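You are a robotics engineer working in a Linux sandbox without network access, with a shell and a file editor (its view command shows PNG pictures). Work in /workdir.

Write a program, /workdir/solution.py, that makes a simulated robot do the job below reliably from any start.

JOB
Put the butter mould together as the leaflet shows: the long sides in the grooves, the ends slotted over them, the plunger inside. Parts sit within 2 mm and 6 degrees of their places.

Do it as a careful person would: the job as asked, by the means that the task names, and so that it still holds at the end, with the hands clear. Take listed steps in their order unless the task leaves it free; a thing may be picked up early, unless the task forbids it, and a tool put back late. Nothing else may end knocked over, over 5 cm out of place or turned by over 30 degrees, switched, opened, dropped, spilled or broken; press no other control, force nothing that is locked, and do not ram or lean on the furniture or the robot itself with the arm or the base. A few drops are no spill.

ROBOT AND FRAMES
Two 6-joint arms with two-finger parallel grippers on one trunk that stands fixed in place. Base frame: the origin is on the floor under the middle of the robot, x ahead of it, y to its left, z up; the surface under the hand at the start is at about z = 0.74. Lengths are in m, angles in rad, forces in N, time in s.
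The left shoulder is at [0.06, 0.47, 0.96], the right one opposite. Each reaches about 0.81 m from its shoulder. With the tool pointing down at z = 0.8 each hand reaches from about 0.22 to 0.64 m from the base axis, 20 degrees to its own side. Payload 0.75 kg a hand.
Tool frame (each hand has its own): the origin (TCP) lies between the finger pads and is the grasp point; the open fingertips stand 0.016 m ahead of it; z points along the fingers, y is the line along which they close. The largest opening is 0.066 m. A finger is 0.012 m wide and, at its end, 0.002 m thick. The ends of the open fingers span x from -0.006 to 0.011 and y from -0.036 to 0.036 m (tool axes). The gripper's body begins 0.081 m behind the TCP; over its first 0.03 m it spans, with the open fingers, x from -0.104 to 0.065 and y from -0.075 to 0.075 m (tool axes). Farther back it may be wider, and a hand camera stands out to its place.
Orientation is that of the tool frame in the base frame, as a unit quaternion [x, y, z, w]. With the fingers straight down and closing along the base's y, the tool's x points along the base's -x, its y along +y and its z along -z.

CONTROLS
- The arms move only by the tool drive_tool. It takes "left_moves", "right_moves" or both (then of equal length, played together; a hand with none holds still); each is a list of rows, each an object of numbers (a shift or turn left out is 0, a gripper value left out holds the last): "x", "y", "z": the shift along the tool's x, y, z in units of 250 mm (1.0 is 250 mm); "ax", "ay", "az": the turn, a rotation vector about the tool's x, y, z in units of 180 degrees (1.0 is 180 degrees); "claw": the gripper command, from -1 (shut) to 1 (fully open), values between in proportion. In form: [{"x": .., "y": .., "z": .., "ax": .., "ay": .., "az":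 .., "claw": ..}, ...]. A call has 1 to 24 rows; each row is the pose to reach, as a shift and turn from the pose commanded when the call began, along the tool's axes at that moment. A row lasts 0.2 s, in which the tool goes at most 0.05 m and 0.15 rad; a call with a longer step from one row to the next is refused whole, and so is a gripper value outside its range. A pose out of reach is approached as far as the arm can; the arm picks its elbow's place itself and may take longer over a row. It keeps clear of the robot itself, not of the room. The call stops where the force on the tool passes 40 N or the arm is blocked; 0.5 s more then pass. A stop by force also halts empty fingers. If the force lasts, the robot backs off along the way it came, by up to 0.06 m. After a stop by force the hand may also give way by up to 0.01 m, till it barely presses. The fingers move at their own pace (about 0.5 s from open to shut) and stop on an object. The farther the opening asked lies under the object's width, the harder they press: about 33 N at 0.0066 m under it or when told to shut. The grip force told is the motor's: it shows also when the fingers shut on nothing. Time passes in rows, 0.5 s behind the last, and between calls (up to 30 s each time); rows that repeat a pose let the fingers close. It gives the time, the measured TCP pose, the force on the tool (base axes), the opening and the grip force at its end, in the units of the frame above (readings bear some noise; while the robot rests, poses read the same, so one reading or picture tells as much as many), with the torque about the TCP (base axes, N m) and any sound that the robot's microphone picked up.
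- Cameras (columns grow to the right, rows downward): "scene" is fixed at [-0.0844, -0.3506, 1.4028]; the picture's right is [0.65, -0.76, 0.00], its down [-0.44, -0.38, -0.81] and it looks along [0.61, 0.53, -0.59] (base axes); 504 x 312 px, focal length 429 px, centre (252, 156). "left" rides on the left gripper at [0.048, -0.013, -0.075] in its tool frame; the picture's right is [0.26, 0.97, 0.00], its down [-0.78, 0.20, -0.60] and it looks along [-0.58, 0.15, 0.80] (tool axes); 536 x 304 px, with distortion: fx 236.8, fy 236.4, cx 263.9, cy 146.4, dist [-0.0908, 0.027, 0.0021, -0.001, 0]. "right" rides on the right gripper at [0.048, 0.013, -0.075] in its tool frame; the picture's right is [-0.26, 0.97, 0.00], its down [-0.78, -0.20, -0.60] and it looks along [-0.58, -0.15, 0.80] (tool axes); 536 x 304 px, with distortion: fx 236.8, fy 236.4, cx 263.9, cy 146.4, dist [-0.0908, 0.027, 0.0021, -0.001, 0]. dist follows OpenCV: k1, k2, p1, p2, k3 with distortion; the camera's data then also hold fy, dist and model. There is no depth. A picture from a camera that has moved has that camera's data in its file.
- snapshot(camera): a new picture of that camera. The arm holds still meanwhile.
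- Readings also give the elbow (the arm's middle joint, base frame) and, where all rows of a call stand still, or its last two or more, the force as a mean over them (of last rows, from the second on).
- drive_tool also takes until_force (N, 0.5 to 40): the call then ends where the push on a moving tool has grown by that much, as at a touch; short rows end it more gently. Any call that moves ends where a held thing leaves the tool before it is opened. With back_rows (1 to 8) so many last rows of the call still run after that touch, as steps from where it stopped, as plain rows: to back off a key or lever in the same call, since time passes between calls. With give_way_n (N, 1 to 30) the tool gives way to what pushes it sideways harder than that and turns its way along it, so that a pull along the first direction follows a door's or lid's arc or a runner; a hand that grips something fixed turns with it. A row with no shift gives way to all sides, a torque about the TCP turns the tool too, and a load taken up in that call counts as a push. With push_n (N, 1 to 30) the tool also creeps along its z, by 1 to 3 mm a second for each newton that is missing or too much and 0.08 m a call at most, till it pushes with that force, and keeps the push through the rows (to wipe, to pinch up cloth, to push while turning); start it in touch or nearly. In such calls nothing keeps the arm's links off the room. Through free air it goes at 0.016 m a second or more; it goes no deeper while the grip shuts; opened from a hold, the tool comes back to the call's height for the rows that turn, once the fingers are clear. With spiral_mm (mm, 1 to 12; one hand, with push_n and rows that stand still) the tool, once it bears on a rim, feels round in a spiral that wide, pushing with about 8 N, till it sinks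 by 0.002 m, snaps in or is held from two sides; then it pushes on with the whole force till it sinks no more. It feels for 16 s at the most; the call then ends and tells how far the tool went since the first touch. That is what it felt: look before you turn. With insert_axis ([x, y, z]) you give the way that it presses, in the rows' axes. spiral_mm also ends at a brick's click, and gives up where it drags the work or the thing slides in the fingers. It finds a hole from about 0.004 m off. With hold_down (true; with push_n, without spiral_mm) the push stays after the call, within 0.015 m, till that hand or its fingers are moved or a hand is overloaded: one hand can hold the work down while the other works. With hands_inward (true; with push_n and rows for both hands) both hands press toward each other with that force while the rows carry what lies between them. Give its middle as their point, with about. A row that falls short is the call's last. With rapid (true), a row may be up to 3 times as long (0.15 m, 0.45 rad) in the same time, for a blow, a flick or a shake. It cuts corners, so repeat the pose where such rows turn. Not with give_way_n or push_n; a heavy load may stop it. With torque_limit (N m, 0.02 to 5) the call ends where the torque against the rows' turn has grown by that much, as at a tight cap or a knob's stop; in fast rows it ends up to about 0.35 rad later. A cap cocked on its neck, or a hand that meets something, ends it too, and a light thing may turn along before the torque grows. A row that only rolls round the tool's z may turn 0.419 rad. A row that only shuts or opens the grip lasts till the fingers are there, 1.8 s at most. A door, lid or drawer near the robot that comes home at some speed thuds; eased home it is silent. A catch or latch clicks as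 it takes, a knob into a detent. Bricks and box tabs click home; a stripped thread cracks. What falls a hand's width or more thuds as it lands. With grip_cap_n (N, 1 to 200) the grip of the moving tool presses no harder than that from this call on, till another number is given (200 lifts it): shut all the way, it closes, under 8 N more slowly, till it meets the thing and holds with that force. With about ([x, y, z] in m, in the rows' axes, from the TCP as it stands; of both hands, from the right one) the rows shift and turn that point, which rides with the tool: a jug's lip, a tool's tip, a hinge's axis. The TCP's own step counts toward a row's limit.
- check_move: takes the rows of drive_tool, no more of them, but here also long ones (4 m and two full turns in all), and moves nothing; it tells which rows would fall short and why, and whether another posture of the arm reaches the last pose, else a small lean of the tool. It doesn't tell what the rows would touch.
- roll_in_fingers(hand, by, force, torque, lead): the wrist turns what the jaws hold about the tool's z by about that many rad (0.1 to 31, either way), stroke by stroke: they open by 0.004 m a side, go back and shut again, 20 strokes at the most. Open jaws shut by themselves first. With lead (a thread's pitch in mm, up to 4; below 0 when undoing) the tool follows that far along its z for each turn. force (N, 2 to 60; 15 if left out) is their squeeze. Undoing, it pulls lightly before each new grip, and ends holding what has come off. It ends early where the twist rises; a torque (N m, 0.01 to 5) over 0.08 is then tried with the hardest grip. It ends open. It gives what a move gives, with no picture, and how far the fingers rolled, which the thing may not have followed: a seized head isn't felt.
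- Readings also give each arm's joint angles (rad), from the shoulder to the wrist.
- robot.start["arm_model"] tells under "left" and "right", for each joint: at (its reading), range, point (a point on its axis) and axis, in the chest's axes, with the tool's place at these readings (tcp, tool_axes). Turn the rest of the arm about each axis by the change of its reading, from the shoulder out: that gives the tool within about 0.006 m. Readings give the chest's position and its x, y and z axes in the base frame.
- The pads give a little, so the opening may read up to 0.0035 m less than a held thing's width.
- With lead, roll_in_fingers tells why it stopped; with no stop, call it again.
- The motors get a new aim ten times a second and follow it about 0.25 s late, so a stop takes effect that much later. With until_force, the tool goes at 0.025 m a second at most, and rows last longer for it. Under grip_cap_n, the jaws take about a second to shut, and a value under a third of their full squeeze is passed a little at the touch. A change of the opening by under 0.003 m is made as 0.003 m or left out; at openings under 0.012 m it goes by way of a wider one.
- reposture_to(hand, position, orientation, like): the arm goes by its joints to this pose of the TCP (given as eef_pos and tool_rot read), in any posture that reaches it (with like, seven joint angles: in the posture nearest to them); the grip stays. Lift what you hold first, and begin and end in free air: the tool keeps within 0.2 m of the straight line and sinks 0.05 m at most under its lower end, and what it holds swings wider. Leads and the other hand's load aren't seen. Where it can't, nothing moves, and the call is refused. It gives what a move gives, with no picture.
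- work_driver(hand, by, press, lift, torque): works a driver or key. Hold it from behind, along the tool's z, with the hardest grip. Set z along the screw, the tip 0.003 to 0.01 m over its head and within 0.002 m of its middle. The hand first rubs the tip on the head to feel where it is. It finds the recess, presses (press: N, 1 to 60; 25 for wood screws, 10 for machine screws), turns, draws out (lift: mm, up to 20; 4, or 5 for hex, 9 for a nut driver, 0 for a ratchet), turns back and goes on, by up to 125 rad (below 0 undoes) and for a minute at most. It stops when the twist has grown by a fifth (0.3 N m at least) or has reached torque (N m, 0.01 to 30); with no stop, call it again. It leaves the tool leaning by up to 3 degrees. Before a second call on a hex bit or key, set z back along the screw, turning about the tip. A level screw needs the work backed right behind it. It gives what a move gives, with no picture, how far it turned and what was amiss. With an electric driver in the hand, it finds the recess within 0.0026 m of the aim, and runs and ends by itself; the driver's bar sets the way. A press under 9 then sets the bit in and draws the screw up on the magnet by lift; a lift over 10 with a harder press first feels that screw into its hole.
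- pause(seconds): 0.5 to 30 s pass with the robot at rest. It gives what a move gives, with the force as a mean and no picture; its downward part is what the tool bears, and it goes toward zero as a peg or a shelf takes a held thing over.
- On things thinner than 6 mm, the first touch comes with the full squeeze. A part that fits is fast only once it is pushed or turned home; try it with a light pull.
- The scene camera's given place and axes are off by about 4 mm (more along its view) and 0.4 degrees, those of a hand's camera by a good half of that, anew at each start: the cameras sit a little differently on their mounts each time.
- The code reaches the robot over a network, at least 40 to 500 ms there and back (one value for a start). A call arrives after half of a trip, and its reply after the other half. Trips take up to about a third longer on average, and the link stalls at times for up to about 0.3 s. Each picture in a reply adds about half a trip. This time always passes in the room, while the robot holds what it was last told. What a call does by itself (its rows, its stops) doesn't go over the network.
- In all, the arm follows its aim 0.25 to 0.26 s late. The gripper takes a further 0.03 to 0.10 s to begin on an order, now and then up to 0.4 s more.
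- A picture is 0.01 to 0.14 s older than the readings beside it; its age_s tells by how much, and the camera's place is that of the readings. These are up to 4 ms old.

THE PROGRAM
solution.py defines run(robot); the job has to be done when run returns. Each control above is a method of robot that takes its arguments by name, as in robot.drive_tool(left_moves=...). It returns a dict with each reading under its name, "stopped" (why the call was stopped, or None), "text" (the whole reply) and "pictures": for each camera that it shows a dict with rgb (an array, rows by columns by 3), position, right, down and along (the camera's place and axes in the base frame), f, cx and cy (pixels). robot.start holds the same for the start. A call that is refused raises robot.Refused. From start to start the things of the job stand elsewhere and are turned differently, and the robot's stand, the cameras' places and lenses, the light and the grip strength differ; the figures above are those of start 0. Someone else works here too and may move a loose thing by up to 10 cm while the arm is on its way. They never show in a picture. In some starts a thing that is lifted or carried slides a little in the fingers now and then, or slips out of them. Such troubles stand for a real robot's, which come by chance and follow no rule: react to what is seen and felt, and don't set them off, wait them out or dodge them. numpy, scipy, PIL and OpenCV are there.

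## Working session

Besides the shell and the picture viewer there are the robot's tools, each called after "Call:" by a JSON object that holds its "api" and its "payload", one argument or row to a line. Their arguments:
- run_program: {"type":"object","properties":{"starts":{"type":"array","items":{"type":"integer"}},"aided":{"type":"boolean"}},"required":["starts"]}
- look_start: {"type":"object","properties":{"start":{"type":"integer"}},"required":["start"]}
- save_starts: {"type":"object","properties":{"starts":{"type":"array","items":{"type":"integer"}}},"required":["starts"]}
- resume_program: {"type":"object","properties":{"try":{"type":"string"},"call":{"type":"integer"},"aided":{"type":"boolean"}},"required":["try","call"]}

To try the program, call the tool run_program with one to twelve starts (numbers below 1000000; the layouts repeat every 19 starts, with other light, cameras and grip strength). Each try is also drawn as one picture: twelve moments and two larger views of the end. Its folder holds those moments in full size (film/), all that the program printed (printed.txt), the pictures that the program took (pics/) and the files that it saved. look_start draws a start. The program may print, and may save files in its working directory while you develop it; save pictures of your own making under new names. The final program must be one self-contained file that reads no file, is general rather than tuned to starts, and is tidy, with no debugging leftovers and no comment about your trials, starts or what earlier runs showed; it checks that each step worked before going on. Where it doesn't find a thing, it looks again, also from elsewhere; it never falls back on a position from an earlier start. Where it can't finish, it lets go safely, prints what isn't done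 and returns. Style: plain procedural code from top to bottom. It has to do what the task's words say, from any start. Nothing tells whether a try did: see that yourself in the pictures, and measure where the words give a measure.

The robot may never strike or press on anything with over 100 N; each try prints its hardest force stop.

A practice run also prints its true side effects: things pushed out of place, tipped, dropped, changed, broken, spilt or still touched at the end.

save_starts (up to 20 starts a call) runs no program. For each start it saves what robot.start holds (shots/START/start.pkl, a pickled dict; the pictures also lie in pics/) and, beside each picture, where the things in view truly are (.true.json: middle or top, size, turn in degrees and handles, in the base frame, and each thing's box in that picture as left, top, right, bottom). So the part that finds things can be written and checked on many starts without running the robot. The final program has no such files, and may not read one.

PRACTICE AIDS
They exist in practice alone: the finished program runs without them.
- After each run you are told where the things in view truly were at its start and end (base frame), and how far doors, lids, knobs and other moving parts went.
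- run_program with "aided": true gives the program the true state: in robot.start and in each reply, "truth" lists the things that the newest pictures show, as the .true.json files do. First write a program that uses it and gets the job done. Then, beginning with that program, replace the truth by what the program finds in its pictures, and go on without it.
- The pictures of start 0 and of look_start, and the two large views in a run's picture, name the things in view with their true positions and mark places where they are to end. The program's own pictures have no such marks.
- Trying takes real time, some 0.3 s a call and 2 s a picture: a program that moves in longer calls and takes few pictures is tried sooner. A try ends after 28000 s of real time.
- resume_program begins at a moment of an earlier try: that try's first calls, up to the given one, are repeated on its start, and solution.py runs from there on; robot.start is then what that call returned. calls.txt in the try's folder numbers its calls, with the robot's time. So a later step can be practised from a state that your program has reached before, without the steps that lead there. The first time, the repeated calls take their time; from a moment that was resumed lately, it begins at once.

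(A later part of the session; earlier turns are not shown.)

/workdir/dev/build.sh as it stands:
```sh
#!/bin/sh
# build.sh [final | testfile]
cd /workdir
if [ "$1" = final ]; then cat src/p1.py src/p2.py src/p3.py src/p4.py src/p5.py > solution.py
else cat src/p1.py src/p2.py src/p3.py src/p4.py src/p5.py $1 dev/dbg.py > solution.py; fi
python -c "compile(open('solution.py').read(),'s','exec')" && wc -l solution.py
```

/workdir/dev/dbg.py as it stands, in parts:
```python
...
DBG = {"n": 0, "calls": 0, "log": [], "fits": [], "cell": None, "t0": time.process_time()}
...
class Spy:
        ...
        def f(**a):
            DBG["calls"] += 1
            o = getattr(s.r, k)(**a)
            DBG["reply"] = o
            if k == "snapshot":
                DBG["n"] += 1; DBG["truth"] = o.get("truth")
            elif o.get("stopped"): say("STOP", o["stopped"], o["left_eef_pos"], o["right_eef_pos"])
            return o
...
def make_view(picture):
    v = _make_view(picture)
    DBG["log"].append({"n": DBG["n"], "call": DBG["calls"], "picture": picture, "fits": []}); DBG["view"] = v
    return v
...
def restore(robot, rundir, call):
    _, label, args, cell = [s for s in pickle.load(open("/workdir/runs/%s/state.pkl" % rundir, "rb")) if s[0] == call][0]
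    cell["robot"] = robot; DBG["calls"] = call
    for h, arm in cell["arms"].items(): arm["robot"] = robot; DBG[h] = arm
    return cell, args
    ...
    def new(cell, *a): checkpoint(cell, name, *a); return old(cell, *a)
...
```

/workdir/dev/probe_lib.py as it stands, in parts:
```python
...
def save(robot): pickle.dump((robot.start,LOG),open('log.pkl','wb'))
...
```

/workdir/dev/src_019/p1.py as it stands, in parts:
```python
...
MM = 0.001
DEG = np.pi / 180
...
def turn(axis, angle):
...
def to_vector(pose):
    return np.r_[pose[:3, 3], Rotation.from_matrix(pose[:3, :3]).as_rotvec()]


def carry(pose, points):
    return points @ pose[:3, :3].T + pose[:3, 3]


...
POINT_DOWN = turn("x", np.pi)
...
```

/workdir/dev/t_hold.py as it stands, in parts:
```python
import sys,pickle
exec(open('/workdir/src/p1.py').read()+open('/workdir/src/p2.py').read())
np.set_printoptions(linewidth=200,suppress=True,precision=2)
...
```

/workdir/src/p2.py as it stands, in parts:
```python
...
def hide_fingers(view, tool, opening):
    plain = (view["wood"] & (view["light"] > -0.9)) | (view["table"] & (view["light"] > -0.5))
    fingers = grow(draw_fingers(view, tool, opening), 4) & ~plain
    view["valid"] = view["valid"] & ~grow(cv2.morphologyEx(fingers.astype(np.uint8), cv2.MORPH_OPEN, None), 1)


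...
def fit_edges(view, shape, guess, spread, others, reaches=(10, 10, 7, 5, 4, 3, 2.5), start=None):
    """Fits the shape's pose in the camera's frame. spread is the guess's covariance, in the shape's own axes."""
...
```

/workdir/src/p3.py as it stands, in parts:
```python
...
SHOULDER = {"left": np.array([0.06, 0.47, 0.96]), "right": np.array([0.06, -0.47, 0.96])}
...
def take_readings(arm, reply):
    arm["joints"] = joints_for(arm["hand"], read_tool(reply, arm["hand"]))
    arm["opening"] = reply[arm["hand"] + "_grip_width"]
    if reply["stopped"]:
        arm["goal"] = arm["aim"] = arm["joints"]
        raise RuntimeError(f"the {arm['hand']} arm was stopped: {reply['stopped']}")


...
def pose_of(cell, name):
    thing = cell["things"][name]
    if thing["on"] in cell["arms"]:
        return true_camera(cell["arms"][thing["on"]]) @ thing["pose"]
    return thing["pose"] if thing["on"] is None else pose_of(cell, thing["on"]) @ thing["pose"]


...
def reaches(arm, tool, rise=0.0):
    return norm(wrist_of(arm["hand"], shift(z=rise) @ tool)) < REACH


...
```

```bash
cd /workdir; grep -E "part end|HOVER|SEAT|sight left|DOWN|INSPECT" runs/020_start17/dbg.txt | awk '{n=substr($2,2)+0; if(n>=30&&n<=56)print}' | cut -d' ' -f2- | cut -c1-130 | grep -v "sight left base ok fits 1 m0.9" | head -90
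```

```text
p30 INSPECT long 1 [-0.27 -0.76  1.32 -0.32 -0.37  0.21] [-0.3 32.7 15.0 | 0.00 0.00 0.00]
p30 INSPECT long 2 [-1.01 -0.17  0.14  0.   -0.15  0.02] [-1.0 -33.7 15.0 | 0.00 0.00 0.00]
p31 part end 2 ok m0.99 s99 moved [0.1 0.0 -0.1 | 0.01 -0.02 -0.03] true-est [-4.  8. -0.] tilt 0
p34 part end 2 ok m0.97 s79 moved [0.0 0.1 0.1 | 0.88 -0.34 0.24] true-est [-1.  7.  0.] tilt 1
p35 part end 2 ok m0.93 s74 moved [-0.1 -0.0 0.1 | -0.30 0.08 0.03] true-est [-4.  4.  0.] tilt 0
p36 sight left end 2 ok fits 1 m1.00 s104 z1.3 moved [3.6 0.1 -0.0 | -0.00 -0.00 -1.75]
p37 sight left end 2 ok fits 1 m0.97 s104 z0.5 moved [0.5 -0.1 -0.0 | -0.00 -0.00 0.02]
p38 sight left end 2 ok fits 1 m0.99 s136 z0.8 moved [0.5 -0.2 -0.0 | 0.00 0.00 0.01]
p39 part end 2 ok m0.98 s85 moved [-0.1 -0.2 0.3 | -0.37 0.23 0.19] true-est [-6. -1.  1.] tilt 0
p40 part end 2 ok m0.88 s66 moved [0.0 -0.1 0.0 | -0.12 -0.00 0.01] true-est [-4.  0. -2.] tilt 1
p41 part end 2 ok m0.94 s65 moved [-0.0 -0.1 0.1 | -0.19 0.02 -0.02] true-est [-3. -2. -0.] tilt 1
p41 sight left base ok fits 1 m0.88 s194 z1.3 moved [-0.3 -0.2 -0.0 | 0.00 -0.00 0.13]
p42 part end 2 ok m0.93 s64 moved [-0.0 -0.0 0.1 | -0.26 0.03 0.10] true-est [-3. -2. -1.] tilt 0
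p42 HOVER 0 [ 1.04  2.67 54.75  0.37 -0.22 -0.06]
p43 part end 2 ok m0.93 s64 moved [-0.1 -0.1 0.1 | -0.28 0.03 -0.01] true-est [-2. -1. -0.] tilt 1
p43 HOVER 2 [-0.07  1.77 54.91  0.    0.07 -0.24]
p44 part end 2 ok m0.94 s65 moved [-0.0 -0.0 0.1 | -0.22 0.03 0.04] true-est [-2. -1. -0.] tilt 1
p44 HOVER 4 [ 0.96  0.96 53.81  0.05 -0.08  0.07]
p45 part end 2 ok m0.93 s63 moved [-0.0 -0.1 0.1 | -0.24 0.03 0.00] true-est [-1. -1. -0.] tilt 1
p45 HOVER 5 [-1.24  1.1  55.84 -0.11  0.07 -0.16]
p46 part end 2 ok m0.94 s64 moved [-0.0 -0.0 0.1 | -0.19 0.03 0.01] true-est [-1. -1. -0.] tilt 1
p46 HOVER 7 [ 1.32  0.19 53.99 -0.22 -0.36  0.2 ]
p47 part end 2 ok m0.93 s63 moved [-0.1 -0.1 0.0 | -0.22 0.03 -0.01] true-est [-1. -1.  0.] tilt 1
p47 HOVER 8 [ 0.21  1.78 54.42  0.15 -0.15 -0.17]
p48 part end 2 ok m0.94 s65 moved [-0.0 -0.0 0.1 | -0.21 0.03 0.06] true-est [-2. -1. -0.] tilt 1
p48 HOVER 9 [ 0.08  2.03 53.98 -0.   -0.47 -0.02]
p49 part end 2 ok m0.94 s66 moved [-0.0 -0.0 0.1 | -0.17 0.02 -0.03] true-est [-2. -2.  0.] tilt 1
p49 HOVER 10 [-0.25  0.08 54.58 -0.15 -0.18 -0.15]
p49 DOWN 50.6 [-0.09 -0.35 51.36 -0.14 -0.05 -0.2 ]
p49 DOWN 46.6 [-0.01  0.29 47.9  -0.16 -0.05 -0.16]
p49 DOWN 42.6 [ 0.03  0.23 44.45 -0.08  0.02 -0.14]
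p49 DOWN 38.6 [-0.69 -0.4  40.28 -0.25  0.05 -0.01]
p49 DOWN 34.6 [-0.37 -0.04 37.03 -0.17  0.11  0.09]
p49 DOWN 30.6 [-0.2   0.18 31.06 -0.13  0.02 -0.03]
p49 DOWN 26.6 [-0.34  0.28 27.29 -0.15  0.02  0.  ]
p49 DOWN 22.6 [-0.73 -0.08 26.91 -0.21  0.11  0.1 ]
p50 part end 2 ok m0.93 s63 moved [0.0 -0.0 -0.0 | -0.03 -0.01 -0.06] true-est [-3. -2.  0.] tilt 1
p50 sight left base ok fits 2 m0.83 s112 z0.8 moved [0.4 -0.7 -0.0 | 0.00 -0.00 -0.02]
p50 SEAT end 2 26.3
p51 part end 2 ok m0.90 s62 moved [0.1 0.0 -0.0 | -0.02 -0.01 -0.00] true-est [-3. -1. -0.] tilt 0
p52 part end 2 ok m0.93 s64 moved [0.0 -0.0 -0.0 | -0.12 -0.00 -0.00] true-est [-2. -2. -0.] tilt 0
p52 HOVER 0 [ 0.52  0.82 56.8   0.16 -0.19 -0.1 ]
p53 part end 2 ok m0.93 s65 moved [0.0 -0.0 -0.0 | -0.10 -0.01 -0.04] true-est [-2. -1.  0.] tilt 1
p53 HOVER 3 [-0.51  0.43 55.49 -0.12 -0.11  0.05]
p53 DOWN 51.5 [-0.92 -0.44 53.03 -0.19  0.08  0.01]
p53 DOWN 47.5 [ 0.08  0.87 48.48 -0.22  0.08  0.08]
p53 DOWN 43.5 [-0.39  0.16 44.8  -0.23  0.08  0.1 ]
p53 DOWN 39.5 [-0.71 -0.21 40.13 -0.24  0.08  0.13]
p53 DOWN 35.5 [-0.36  0.28 37.19 -0.24  0.24  0.17]
p53 DOWN 31.5 [-0.24  0.49 30.68 -0.05 -0.05  0.2 ]
p53 DOWN 27.5 [-0.98 -0.08 28.21 -0.28  0.08  0.22]
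p53 DOWN 23.5 [-0.79 -0.18 26.92 -0.29  0.08  0.24]
p53 DOWN 19.5 [-1.05 -0.48 26.83 -0.36  0.17  0.24]
p54 part end 2 ok m0.93 s62 moved [0.0 -0.0 -0.0 | 0.01 -0.01 -0.08] true-est [-2. -1.  0.] tilt 1
p54 sight left base ok fits 2 m0.82 s111 z0.7 moved [1.1 -0.8 -0.0 | 0.00 -0.00 -0.03]
p54 SEAT end 2 26.4
p55 part end 2 ok m0.89 s60 moved [0.1 0.0 -0.0 | 0.05 -0.01 -0.08] true-est [-3. -0. -0.] tilt 1
p56 part end 2 ok m0.92 s63 moved [0.0 -0.0 -0.0 | -0.05 -0.01 -0.04] true-est [-3. -1. -1.] tilt 0
p56 HOVER 0 [ 0.62  1.24 53.81 -0.01 -0.01  0.04]
```

```bash
cd /workdir; python dev/ov.py runs/020_start17 2 1.6 49 50 29 30; grep -E "VIEW" runs/020_start17/dbg.txt | head -8
```

```text
c57 p18 VIEW long 1 0.91 [-0.35 -0.64  0.24 -0.   -0.05  0.16]
c59 p19 VIEW long 1 0.91 [-0.1  -0.89  1.7  -0.19 -0.05  0.09]
c93 p29 VIEW long 1 0.89 [-0.86 -0.75  2.32 -0.73  0.36  0.12]
c93 p29 VIEW long 2 1.00 [-1.08 -0.23 -0.01  0.01  0.    0.04]
c95 p30 VIEW long 1 0.92 [-0.18 -0.89  1.99  0.13 -0.2   0.14]
c95 p30 VIEW long 2 0.98 [-0.74 -0.29  1.43 -0.14 -0.75 -0.04]
c310 p87 VIEW long 1 0.93 [-0.01 -0.38  0.23  0.07 -0.03 -0.28]
c310 p87 VIEW long 2 1.00 [-1.04 -0.28  0.03  0.02 -0.   -0.08]
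```

View /workdir/dev/z1.png

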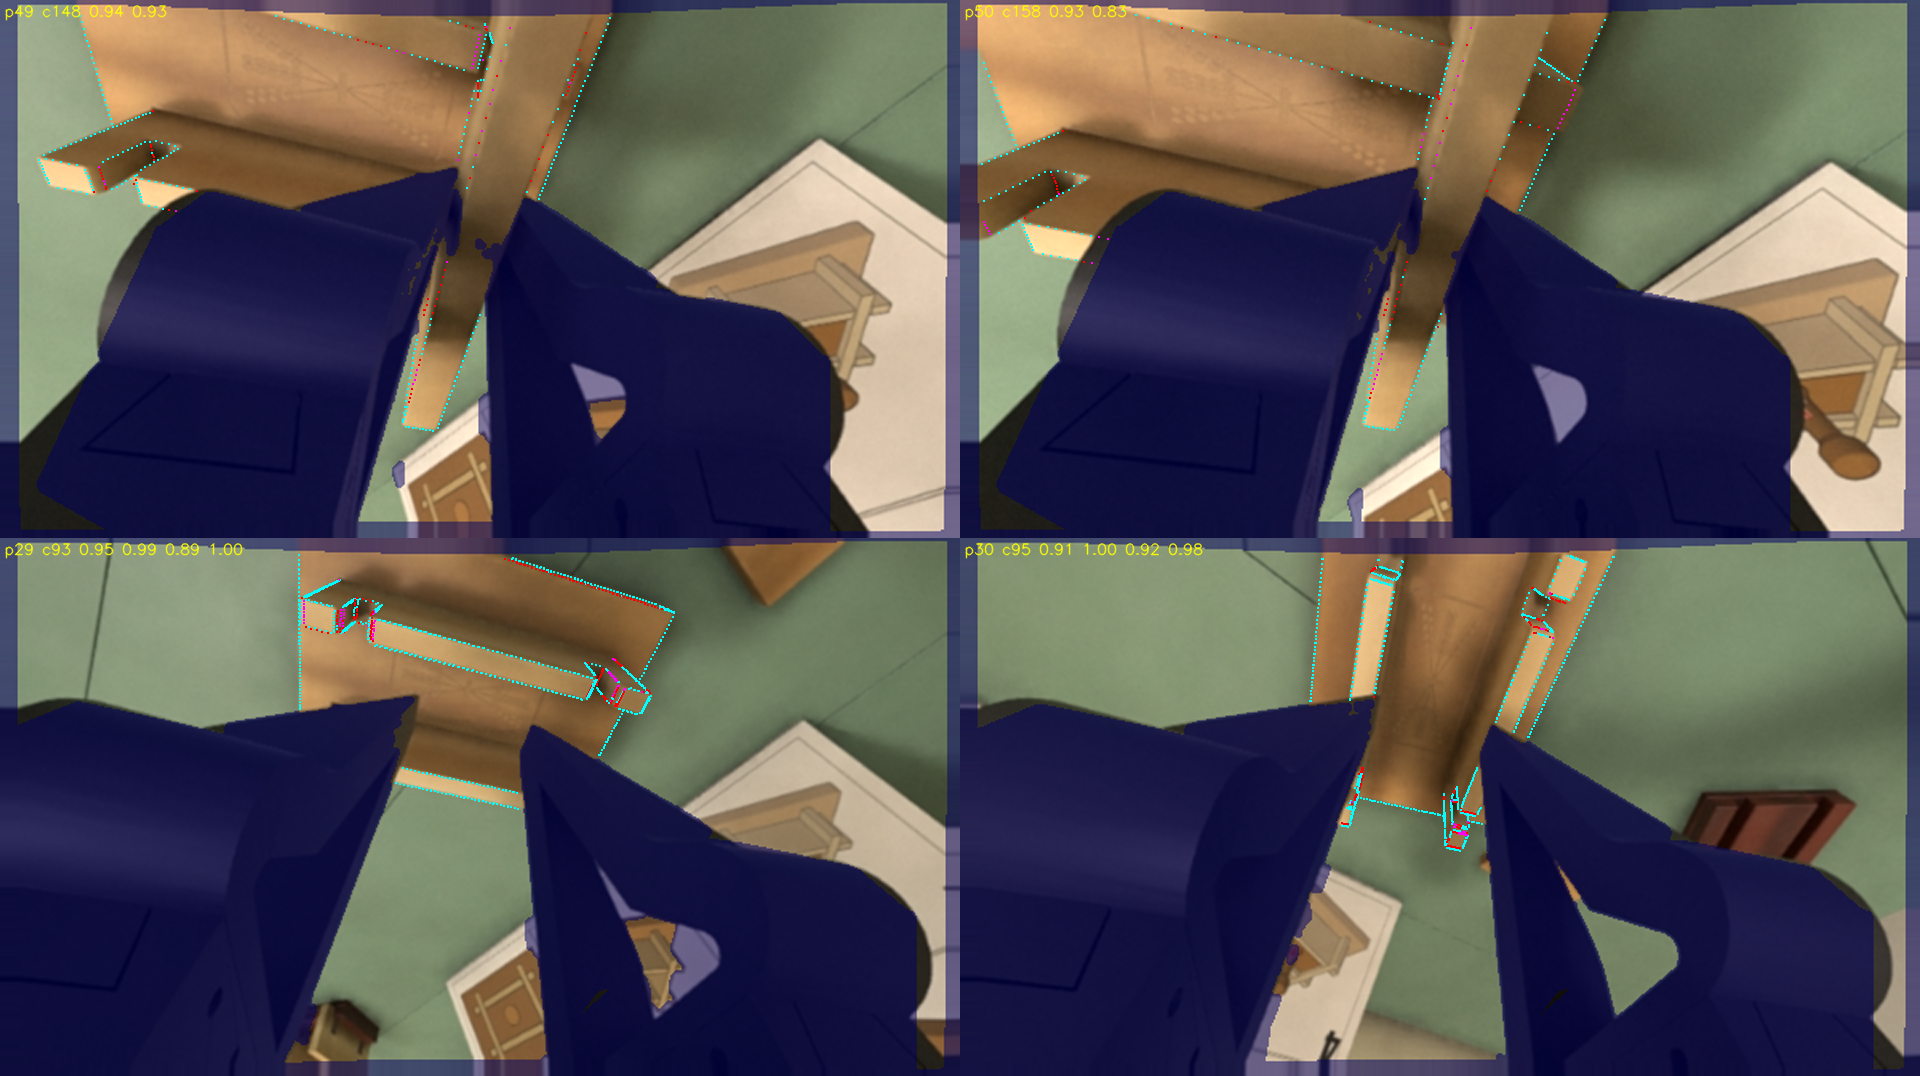

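```bash
cd /workdir; ls runs/020_start17/pics | head -8; ls runs/020_start17/pics | wc -l; f=$(ls runs/020_start17/pics/*.json | sed -n 30p); echo $f; head -c 700 $f; echo; head -c 1200 shots/0/pics/000_left.true.json
```

```text
000_left.json
000_left.png
000_right.json
000_right.png
000_scene.json
000_scene.png
006_scene.json
006_scene.png
372
runs/020_start17/pics/096_left.json
{"position": [0.4825, 0.2061, 0.8753], "right": [-0.5588, 0.828, 0.0477], "down": [0.663, 0.4114, 0.6254], "along": [0.4981, 0.381, -0.7789], "f": 236.8, "cx": 263.9, "cy": 146.4, "fy": 236.4, "dist": [-0.0908, 0.027, 0.0021, -0.001, 0], "model": "radial", "age_s": 0.085}
{"time_s": 0.0, "things": [{"name": "butter mould base", "centre": [0.474, 0.153, 0.751], "size": [0.19, 0.135, 0.022], "yaw": -119.0, "tilt": 0, "foot_top_z": [0.74, 0.762], "box": [140, 14, 299, 169]}, {"name": "long mould side", "centre": [0.455, 0.6, 0.778], "size": [0.15, 0.01, 0.06], "yaw": -18.0, "tilt": 0, "foot_top_z": [0.748, 0.808], "box": [471, 132, 540, 195]}, {"name": "short mould end", "centre": [0.51, -0.124, 0.774], "size": [0.112, 0.01, 0.053], "yaw": 18.0, "tilt": 0, "foot_top_z": [0.748, 0.801], "box": [-14, 37, 28, 95]}, {"name": "long mould side", "centre": [0.438, 0.547, 0.778], "size": [0.15, 0.01, 0.06], "yaw": -18.0, "tilt": 0, "foot_top_z": [0.748, 0.808], "box": [435, 109, 540, 183]}, {"name": "short mould end", "centre": [0.528, -0.177, 0.774], "size": [0.112, 0.01, 0.053], "yaw": 18.0, "tilt": 0, "foot_top_z": [0.748, 0.801]}, {"name": "butter mould plunger", "centre": [0.509, 0.345, 0.783], "size": [0.099, 0.055, 0.087], "yaw": 11.0, "tilt": 0, "foot_top_z": [0.74, 0.827], "box": [310, 121, 349, 192]}, {"name": "draining block", "centre": [0.519, -0.151, 0.75], "size": [0.1, 0.09, 0.02], "yaw":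 -72.0, "tilt": 0, "foot_top_z": [0.74, 0.76], "box": [-14
```

```bash
cd /workdir; python - <<'EOF'
s=open('dev/dbg.py').read()
s=s.replace('''"picture": picture, "fits": []}''','''"picture": picture, "fits": [], "truth": DBG.get("truth")}''')
open('dev/dbg.py','w').write(s)
EOF
grep -n "CHECKPOINT" runs/020_start17/dbg.txt | head; sed -n 155,160p runs/020_start17/calls.txt | cut -c1-200
cat > dev/e7.py <<'EOF'


def run(robot):
    cell, _ = restore(robot, "020_start17", 122)
    arm = cell["arms"]["right"]; base = pose_of(cell, "base")
    for t in robot.snapshot(camera="left")["truth"]:
        if "mould" in t["name"]: print(t["name"], t["centre"], t["yaw"], t["tilt"])
    take_readings(arm, robot.pause(seconds=.5))
    point = carry(base, np.array([0.055, 0, 0.06]))
    for swing, dist in ((0, .2), (.7, .2), (-.5, .2)):
        x, y, _ = SHOULDER["right"] - point; a = np.arctan2(y, x) + swing
        for lean in np.arange(20, 60, 5) * DEG:
            tool = turn("z", a) @ POINT_DOWN @ turn("y", -lean)
            tool[:3, 3] = point - carry(tool @ arm["mount"], dist * np.array([0, -0.3, 0.95]))
            if reaches(arm, tool) and lean > 29 * DEG: break
        print(swing, lean / DEG, reaches(arm, tool), tool[:3, 3])
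        robot.reposture_to(hand="right", position=tool[:3, 3].tolist(), orientation=Rotation.from_matrix(tool[:3, :3]).as_quat().tolist())
        robot.drive_tool(right_moves=[{"claw": 1}] * 3)
        make_view(robot.snapshot(camera="right")["pictures"]["right"])
EOF
```

```text
5:c11 p4 CHECKPOINT recover
7:c22 p5 CHECKPOINT fetch long 1
13:c31 p9 CHECKPOINT fit_in long 1
40:c55 p17 CHECKPOINT inspect
48:c59 p19 CHECKPOINT fetch long 2
55:c70 p24 CHECKPOINT fit_in long 2
70:c91 p28 CHECKPOINT inspect
83:c95 p30 CHECKPOINT fetch end 2
94:c125 p39 CHECKPOINT fit_in end 2
302:c308 p86 CHECKPOINT inspect
155 335.4 s drive_tool
156 336.5 s drive_tool
157 337.5 s drive_tool
158 337.7 s snapshot
159 341.1 s drive_tool
160 341.4 s snapshot
```

```bash
cd /workdir; sed -i 's/"020_start17", 122/"020_start17", 125/' dev/e7.py; dev/build.sh dev/e7.py
```

```text
1479 solution.py
```

Call:
{"api": "resume_program", "payload": {
  "try": "020_start17",
  "call": 158,
  "aided": true
}}

```text
start 17: the program crashed; ended at 340 s after 3 calls; force stops 0; side effects: bm end1 is still touched; picture: runs/021_start17/film.png
truly, at the start (base frame, m): butter mould base middle [0.526, 0.188, 0.751], turned 21.0 degrees; long mould side middle [0.462, 0.578, 0.778], turned 40.0 degrees; short mould end middle [0.677, -0.193, 0.774], turned -34.0 degrees; long mould side middle [0.498, 0.534, 0.778], turned 40.0 degrees; short mould end middle [0.646, -0.239, 0.774], turned -34.0 degrees; butter mould plunger middle [0.608, 0.454, 0.783], turned 87.0 degrees; burnt flame crown middle [0.46, -0.64, 0.747], turned -90.0 degrees; knurled brass nut middle [0.46, -0.55, 0.746], turned -90.0 degrees; pan support middle [0.6, -0.56, 0.759], turned -90.0 degrees
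truly, at the end (base frame, m): butter mould base middle [0.528, 0.272, 0.751], turned 22.0 degrees; long mould side middle [0.515, 0.302, 0.785], turned 22.0 degrees; short mould end middle [0.676, -0.196, 0.774], turned -34.0 degrees; long mould side middle [0.54, 0.241, 0.785], turned 22.0 degrees; short mould end middle [0.575, 0.291, 0.815], turned 113.0 degrees; butter mould plunger middle [0.608, 0.454, 0.783], turned 87.0 degrees; leaflet middle [0.82, 0.175, 0.873], turned -90.0 degrees; draining block middle [0.479, 0.556, 0.75], turned -51.0 degrees; knurled brass nut middle [0.46, -0.55, 0.746], turned -90.0 degrees; new flame crown middle [0.5, -0.43, 0.747], turned -90.0 degrees; burnt flame crown middle [0.46, -0.64, 0.747], turned -90.0 degrees; pan support middle [0.6, -0.56, 0.759], turned -90.0 degrees; enamel burner cap middle [0.64, -0.42, 0.744], turned -90.0 degrees
butter mould base [0.528, 0.272, 0.751] 22.0 0
long mould side [0.515, 0.302, 0.785] 22.0 0
short mould end [0.676, -0.196, 0.774] -34.0 0
long mould side [0.54, 0.241, 0.785] 22.0 0
short mould end [0.575, 0.291, 0.815] 113.0 1
butter mould plunger [0.608, 0.454, 0.783] 87.0 0
0 55.0 False [0.52 0.21 0.85]
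cpu 0 s, pictures 1
Traceback (most recent call last):
  File "solution.py", line 1456, in run
    try: _run(Spy(robot))
         ~~~~^^^^^^^^^^^^
  File "solution.py", line 1389, in run
    robot.reposture_to(hand="right", position=tool[:3, 3].tolist(), orientation=Rotation.from_matrix(tool[:3, :3]).as_quat().tolist())
    ~~~~~~~~~~~~~~~~~~^^^^^^^^^^^^^^^^^^^^^^^^^^^^^^^^^^^^^^^^^^^^^^^^^^^^^^^^^^^^^^^^^^^^^^^^^^^^^^^^^^^^^^^^^^^^^^^^^^^^^^^^^^^^^^^^
  File "solution.py", line 1407, in f
    o = getattr(s.r, k)(**a)
Refused: it found no way there; nothing moved
```

```bash
cd /workdir; cat > dev/t1.py <<'EOF'
import sys,pickle
exec(open('/workdir/src/p1.py').read()+open('/workdir/src/p2.py').read())
np.set_printoptions(linewidth=200,suppress=True,precision=2)
L={e['n']:e for e in pickle.load(open('runs/020_start17/log.pkl','rb'))}
for n in (41,42,49,50,54):
    a,b=[f['fit'] for f in L[n]['fits'][:2]]
    print(n,to_vector(inv(b['pose'])@a['pose'])/np.repeat([MM,DEG],3),'sd base',np.sqrt(np.diag(b['spread']))/np.repeat([MM,DEG],3))
for s in pickle.load(open('runs/020_start17/state.pkl','rb')):
    print(s[0],s[1],s[3]['things']['base']['pose'][:3,3]/MM, s[3]['arms']['left']['errors'][:6]/DEG, s[3]['arms']['left']['errors'][12:18]/np.repeat([MM,DEG],3))
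EOF
python dev/t1.py | head -16; ls runs/021_start17/pics | tail -4; python - <<'EOF'
from PIL import Image
import glob
a=Image.open(sorted(glob.glob('/workdir/runs/021_start17/pics/*left.png'))[-1]);b=Image.open('/workdir/runs/020_start17/pics/158_left.png')
W,H=a.size;o=Image.new('RGB',(2*W,H));o.paste(a,(0,0));o.paste(b,(W,0));o.resize((3*W,int(1.5*H)),Image.BICUBIC).save('/workdir/dev/z1.png')
EOF
```

```text
41 [53.64 48.52 94.79 -0.05  0.03 89.95] sd base [0.14 0.11 0.23 0.12 0.12 0.1 ]
42 [51.73  0.56 76.8   0.23 -0.07 90.03] sd base [0.1  0.24 0.16 0.16 0.11 0.1 ]
49 [54.33 -0.76 76.64 -0.13 -0.38 89.82] sd base [0.09 0.22 0.16 0.13 0.07 0.08]
50 [52.85 -0.69 48.23 -0.14 -0.18 90.12] sd base [0.11 0.22 0.14 0.17 0.1  0.09]
54 [52.71 -0.94 48.41 -0.22 -0.19 90.18] sd base [0.09 0.23 0.14 0.17 0.08 0.08]
11 recover [531.69 273.36 740.  ] [ 1.12 -0.64  0.58 -3.75 -2.02 -1.  ] [ 1.01  1.05 -0.68 -0.13 -0.03 -0.04]
22 fetch [533.01 272.58 740.  ] [ 1.36 -0.32  0.05 -3.78 -1.69 -0.56] [ 1.    0.71 -1.54 -0.19 -0.05 -0.04]
31 fit_in [533.01 272.58 740.  ] [ 1.33 -0.35  0.29 -3.54 -1.76 -0.41] [ 1.    0.72 -1.08 -0.17 -0.03 -0.02]
55 inspect [535.95 270.17 740.  ] [ 1.43 -0.25  0.07 -3.68 -1.89 -0.22] [ 1.04  0.67 -1.44 -0.07  0.01  0.  ]
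59 fetch [533.64 272.91 740.  ] [ 1.41 -0.39  0.25 -3.53 -1.91 -0.09] [ 0.99  0.8  -1.29  0.01  0.02  0.01]
70 fit_in [533.64 272.91 740.  ] [ 1.37 -0.37  0.32 -3.48 -1.94 -0.29] [ 0.98  0.8  -1.36  0.02  0.02  0.01]
91 inspect [532.81 275.73 740.  ] [ 1.27 -0.4   0.33 -3.43 -1.78 -0.41] [ 0.93  0.82 -1.12 -0.06  0.    0.01]
95 fetch [532.46 274.41 740.  ] [ 1.37 -0.4   0.35 -3.47 -1.84 -0.16] [ 0.84  0.75 -1.44 -0.08  0.08  0.08]
125 fit_in [532.46 274.41 740.  ] [ 1.29 -0.44  0.37 -3.47 -1.85 -0.33] [ 0.8   0.8  -1.29 -0.06  0.08  0.08]
308 inspect [529.89 272.66 740.  ] [ 1.26 -0.38  0.49 -3.39 -1.88 -0.48] [ 0.97  1.25 -2.2  -0.06  0.01  0.  ]
312 fetch [528.65 273.28 740.  ] [ 1.27 -0.25  0.32 -3.4  -1.79 -0.42] [ 1.01  1.26 -2.54 -0.07  0.01  0.  ]
192_left.json
192_left.png
193_left.json
193_left.png
```

View /workdir/dev/z1.png

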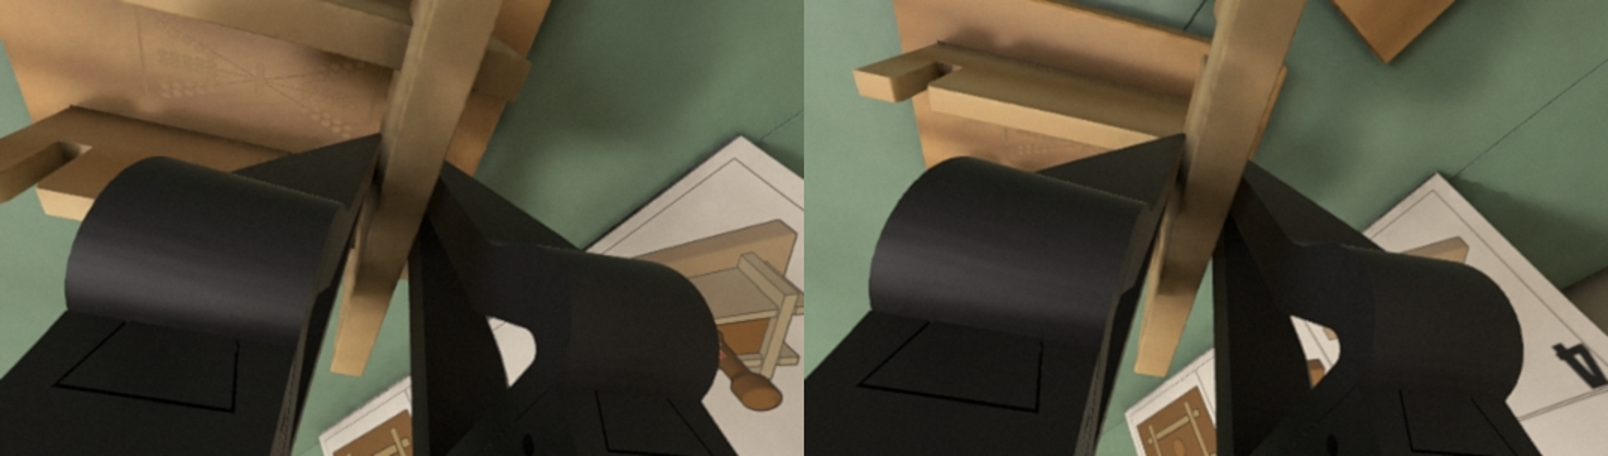

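```bash
cd /workdir; cat >> dev/t1.py <<'EOF'
import json
from PIL import Image
p=json.load(open('runs/021_start17/pics/193_left.json'));p['rgb']=np.array(Image.open('runs/021_start17/pics/193_left.png').convert('RGB'))
v=make_view(p);e=L[50];hide_fingers(v,*e['fingers']);R=[]
for f in e['fits'][:2]:
    r=fit_edges(v,{k:(x.astype(float) if k!='stuff' else x) for k,x in f['shape'].items()},f['fit']['pose'],f['spread']*4,f['others']);R.append(r);print('RES',r['match'],r['support'])
print('RES',to_vector(inv(R[1]['pose'])@R[0]['pose'])/np.repeat([MM,DEG],3), p['position'], e['picture']['position'])
EOF
python dev/t1.py | grep RES
```

```text
RES 0.9204444387164524 61.98386105005611
RES 0.8295252176448127 109.96308299237809
RES [52.98 -1.   47.98 -0.17  0.04 89.96] [0.5473, 0.3289, 0.9001] [0.55 0.33 0.9 ]
```

```bash
cd /workdir; grep -E "plunger|HOVER|SEAT|DOWN" runs/020_start4/dbg.txt | awk '{n=substr($2,2)+0; if(n>=66&&n<=77)print}' | cut -d' ' -f2- | cut -c1-130 | head -50;  python dev/ov.py runs/020_start4 3 1.1 70 71 72 73 74 76
```

```text
p66 CHECKPOINT fetch plunger
p67 sight left plunger ok fits 1 m1.00 s54 z1.1 moved [-5.3 -4.3 -0.0 | 0.00 0.00 0.76]
p68 sight left plunger ok fits 1 m0.96 s76 z0.7 moved [-0.2 0.3 -0.0 | 0.00 -0.00 -0.20]
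p69 sight left plunger ok fits 1 m0.99 s108 z0.7 moved [-0.3 -0.7 0.0 | 0.00 -0.00 0.03]
p70 sight left plunger ok fits 1 m0.99 s123 z0.6 moved [-0.0 -0.5 0.0 | 0.00 -0.00 0.00]
p71 part plunger ok m0.98 s115 moved [-0.1 -0.2 1.1 | 0.31 0.00 0.08] true-est [ 2. -8.  1.] tilt 0
p71 CHECKPOINT fit_in plunger
p72 part plunger SLID(0.86/48) m0.87 s86 moved [0.3 1.6 -1.5 | 0.84 -0.21 0.42] true-est [-0. -7. -3.] tilt 1
p73 part plunger SLID(0.51/32) m0.87 s59 moved [-1.1 2.4 2.6 | 0.20 0.88 -0.07] true-est [ 0. -7. -1.] tilt 1
p74 part plunger SLID(0.35/22) m0.78 s22 moved [0.2 -2.5 1.8 | -1.58 -0.20 -0.23] true-est [ -0. -11.  -4.] tilt 2
p74 HOVER 0 [ 2.62 -2.65 59.28 -1.58 -0.57 -0.31]
p75 part plunger ok m0.90 s51 moved [1.5 0.5 0.1 | 0.17 -0.83 -0.07] true-est [ 0. -8. -5.] tilt 3
p75 HOVER 2 [ 0.63  1.07 56.35  0.23 -0.21  0.2 ]
p76 part plunger SLID(0.75/52) m0.94 s68 moved [1.8 1.6 6.6 | 2.02 -1.50 0.10] true-est [ 1. -8. -5.] tilt 5
p76 HOVER 5 [ 3.26  2.42 61.5   1.95 -1.97 -0.02]
p77 part plunger SLID(0.72/50) m0.86 s53 moved [3.2 1.4 5.5 | 0.47 -2.86 -0.04] true-est [  2.  -6. -10.] tilt 8
p77 HOVER 6 [ 3.36  1.59 61.14  0.58 -2.98 -0.09]
p77 DOWN 57.3 [ 0.32 -7.63 58.18 -1.21 -1.   -0.77]
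p77 DOWN 53.3 [ -1.45 -11.41  55.74  -1.4   -1.01  -1.1 ]
p77 DOWN 49.3 [ -3.04 -16.42  52.26  -1.91  -1.18  -1.29]
p77 DOWN 45.3 [ -5.4  -20.51  48.24  -2.02  -1.11  -1.64]
p77 DOWN 41.3 [ -9.44 -18.25  37.14  -1.16  -0.2   -1.89]
p77 DOWN 37.3 [-10.06 -20.05  34.83  -1.34  -0.36  -2.07]
p77 DOWN 33.3 [-11.44 -10.69  22.63  -0.13   0.58  -1.69]
p77 DOWN 29.3 [-11.04 -11.28  21.51  -0.29   0.42  -1.54]
p77 DOWN 25.3 [-10.54 -13.09  17.49  -0.56   0.19  -1.56]
p77 DOWN 21.3 [-10.73 -12.84  15.92  -0.4    0.19  -1.57]
p77 DOWN 17.3 [-10.32 -13.4   15.59  -0.64   0.12  -1.41]
p77 DOWN 13.3 [ -9.6  -14.19  15.47  -0.8   -0.04  -1.49]
p77 DOWN 9.3 [ -8.77 -15.47  15.24  -1.14  -0.36  -1.41]
p77 SEAT plunger 15.2
```

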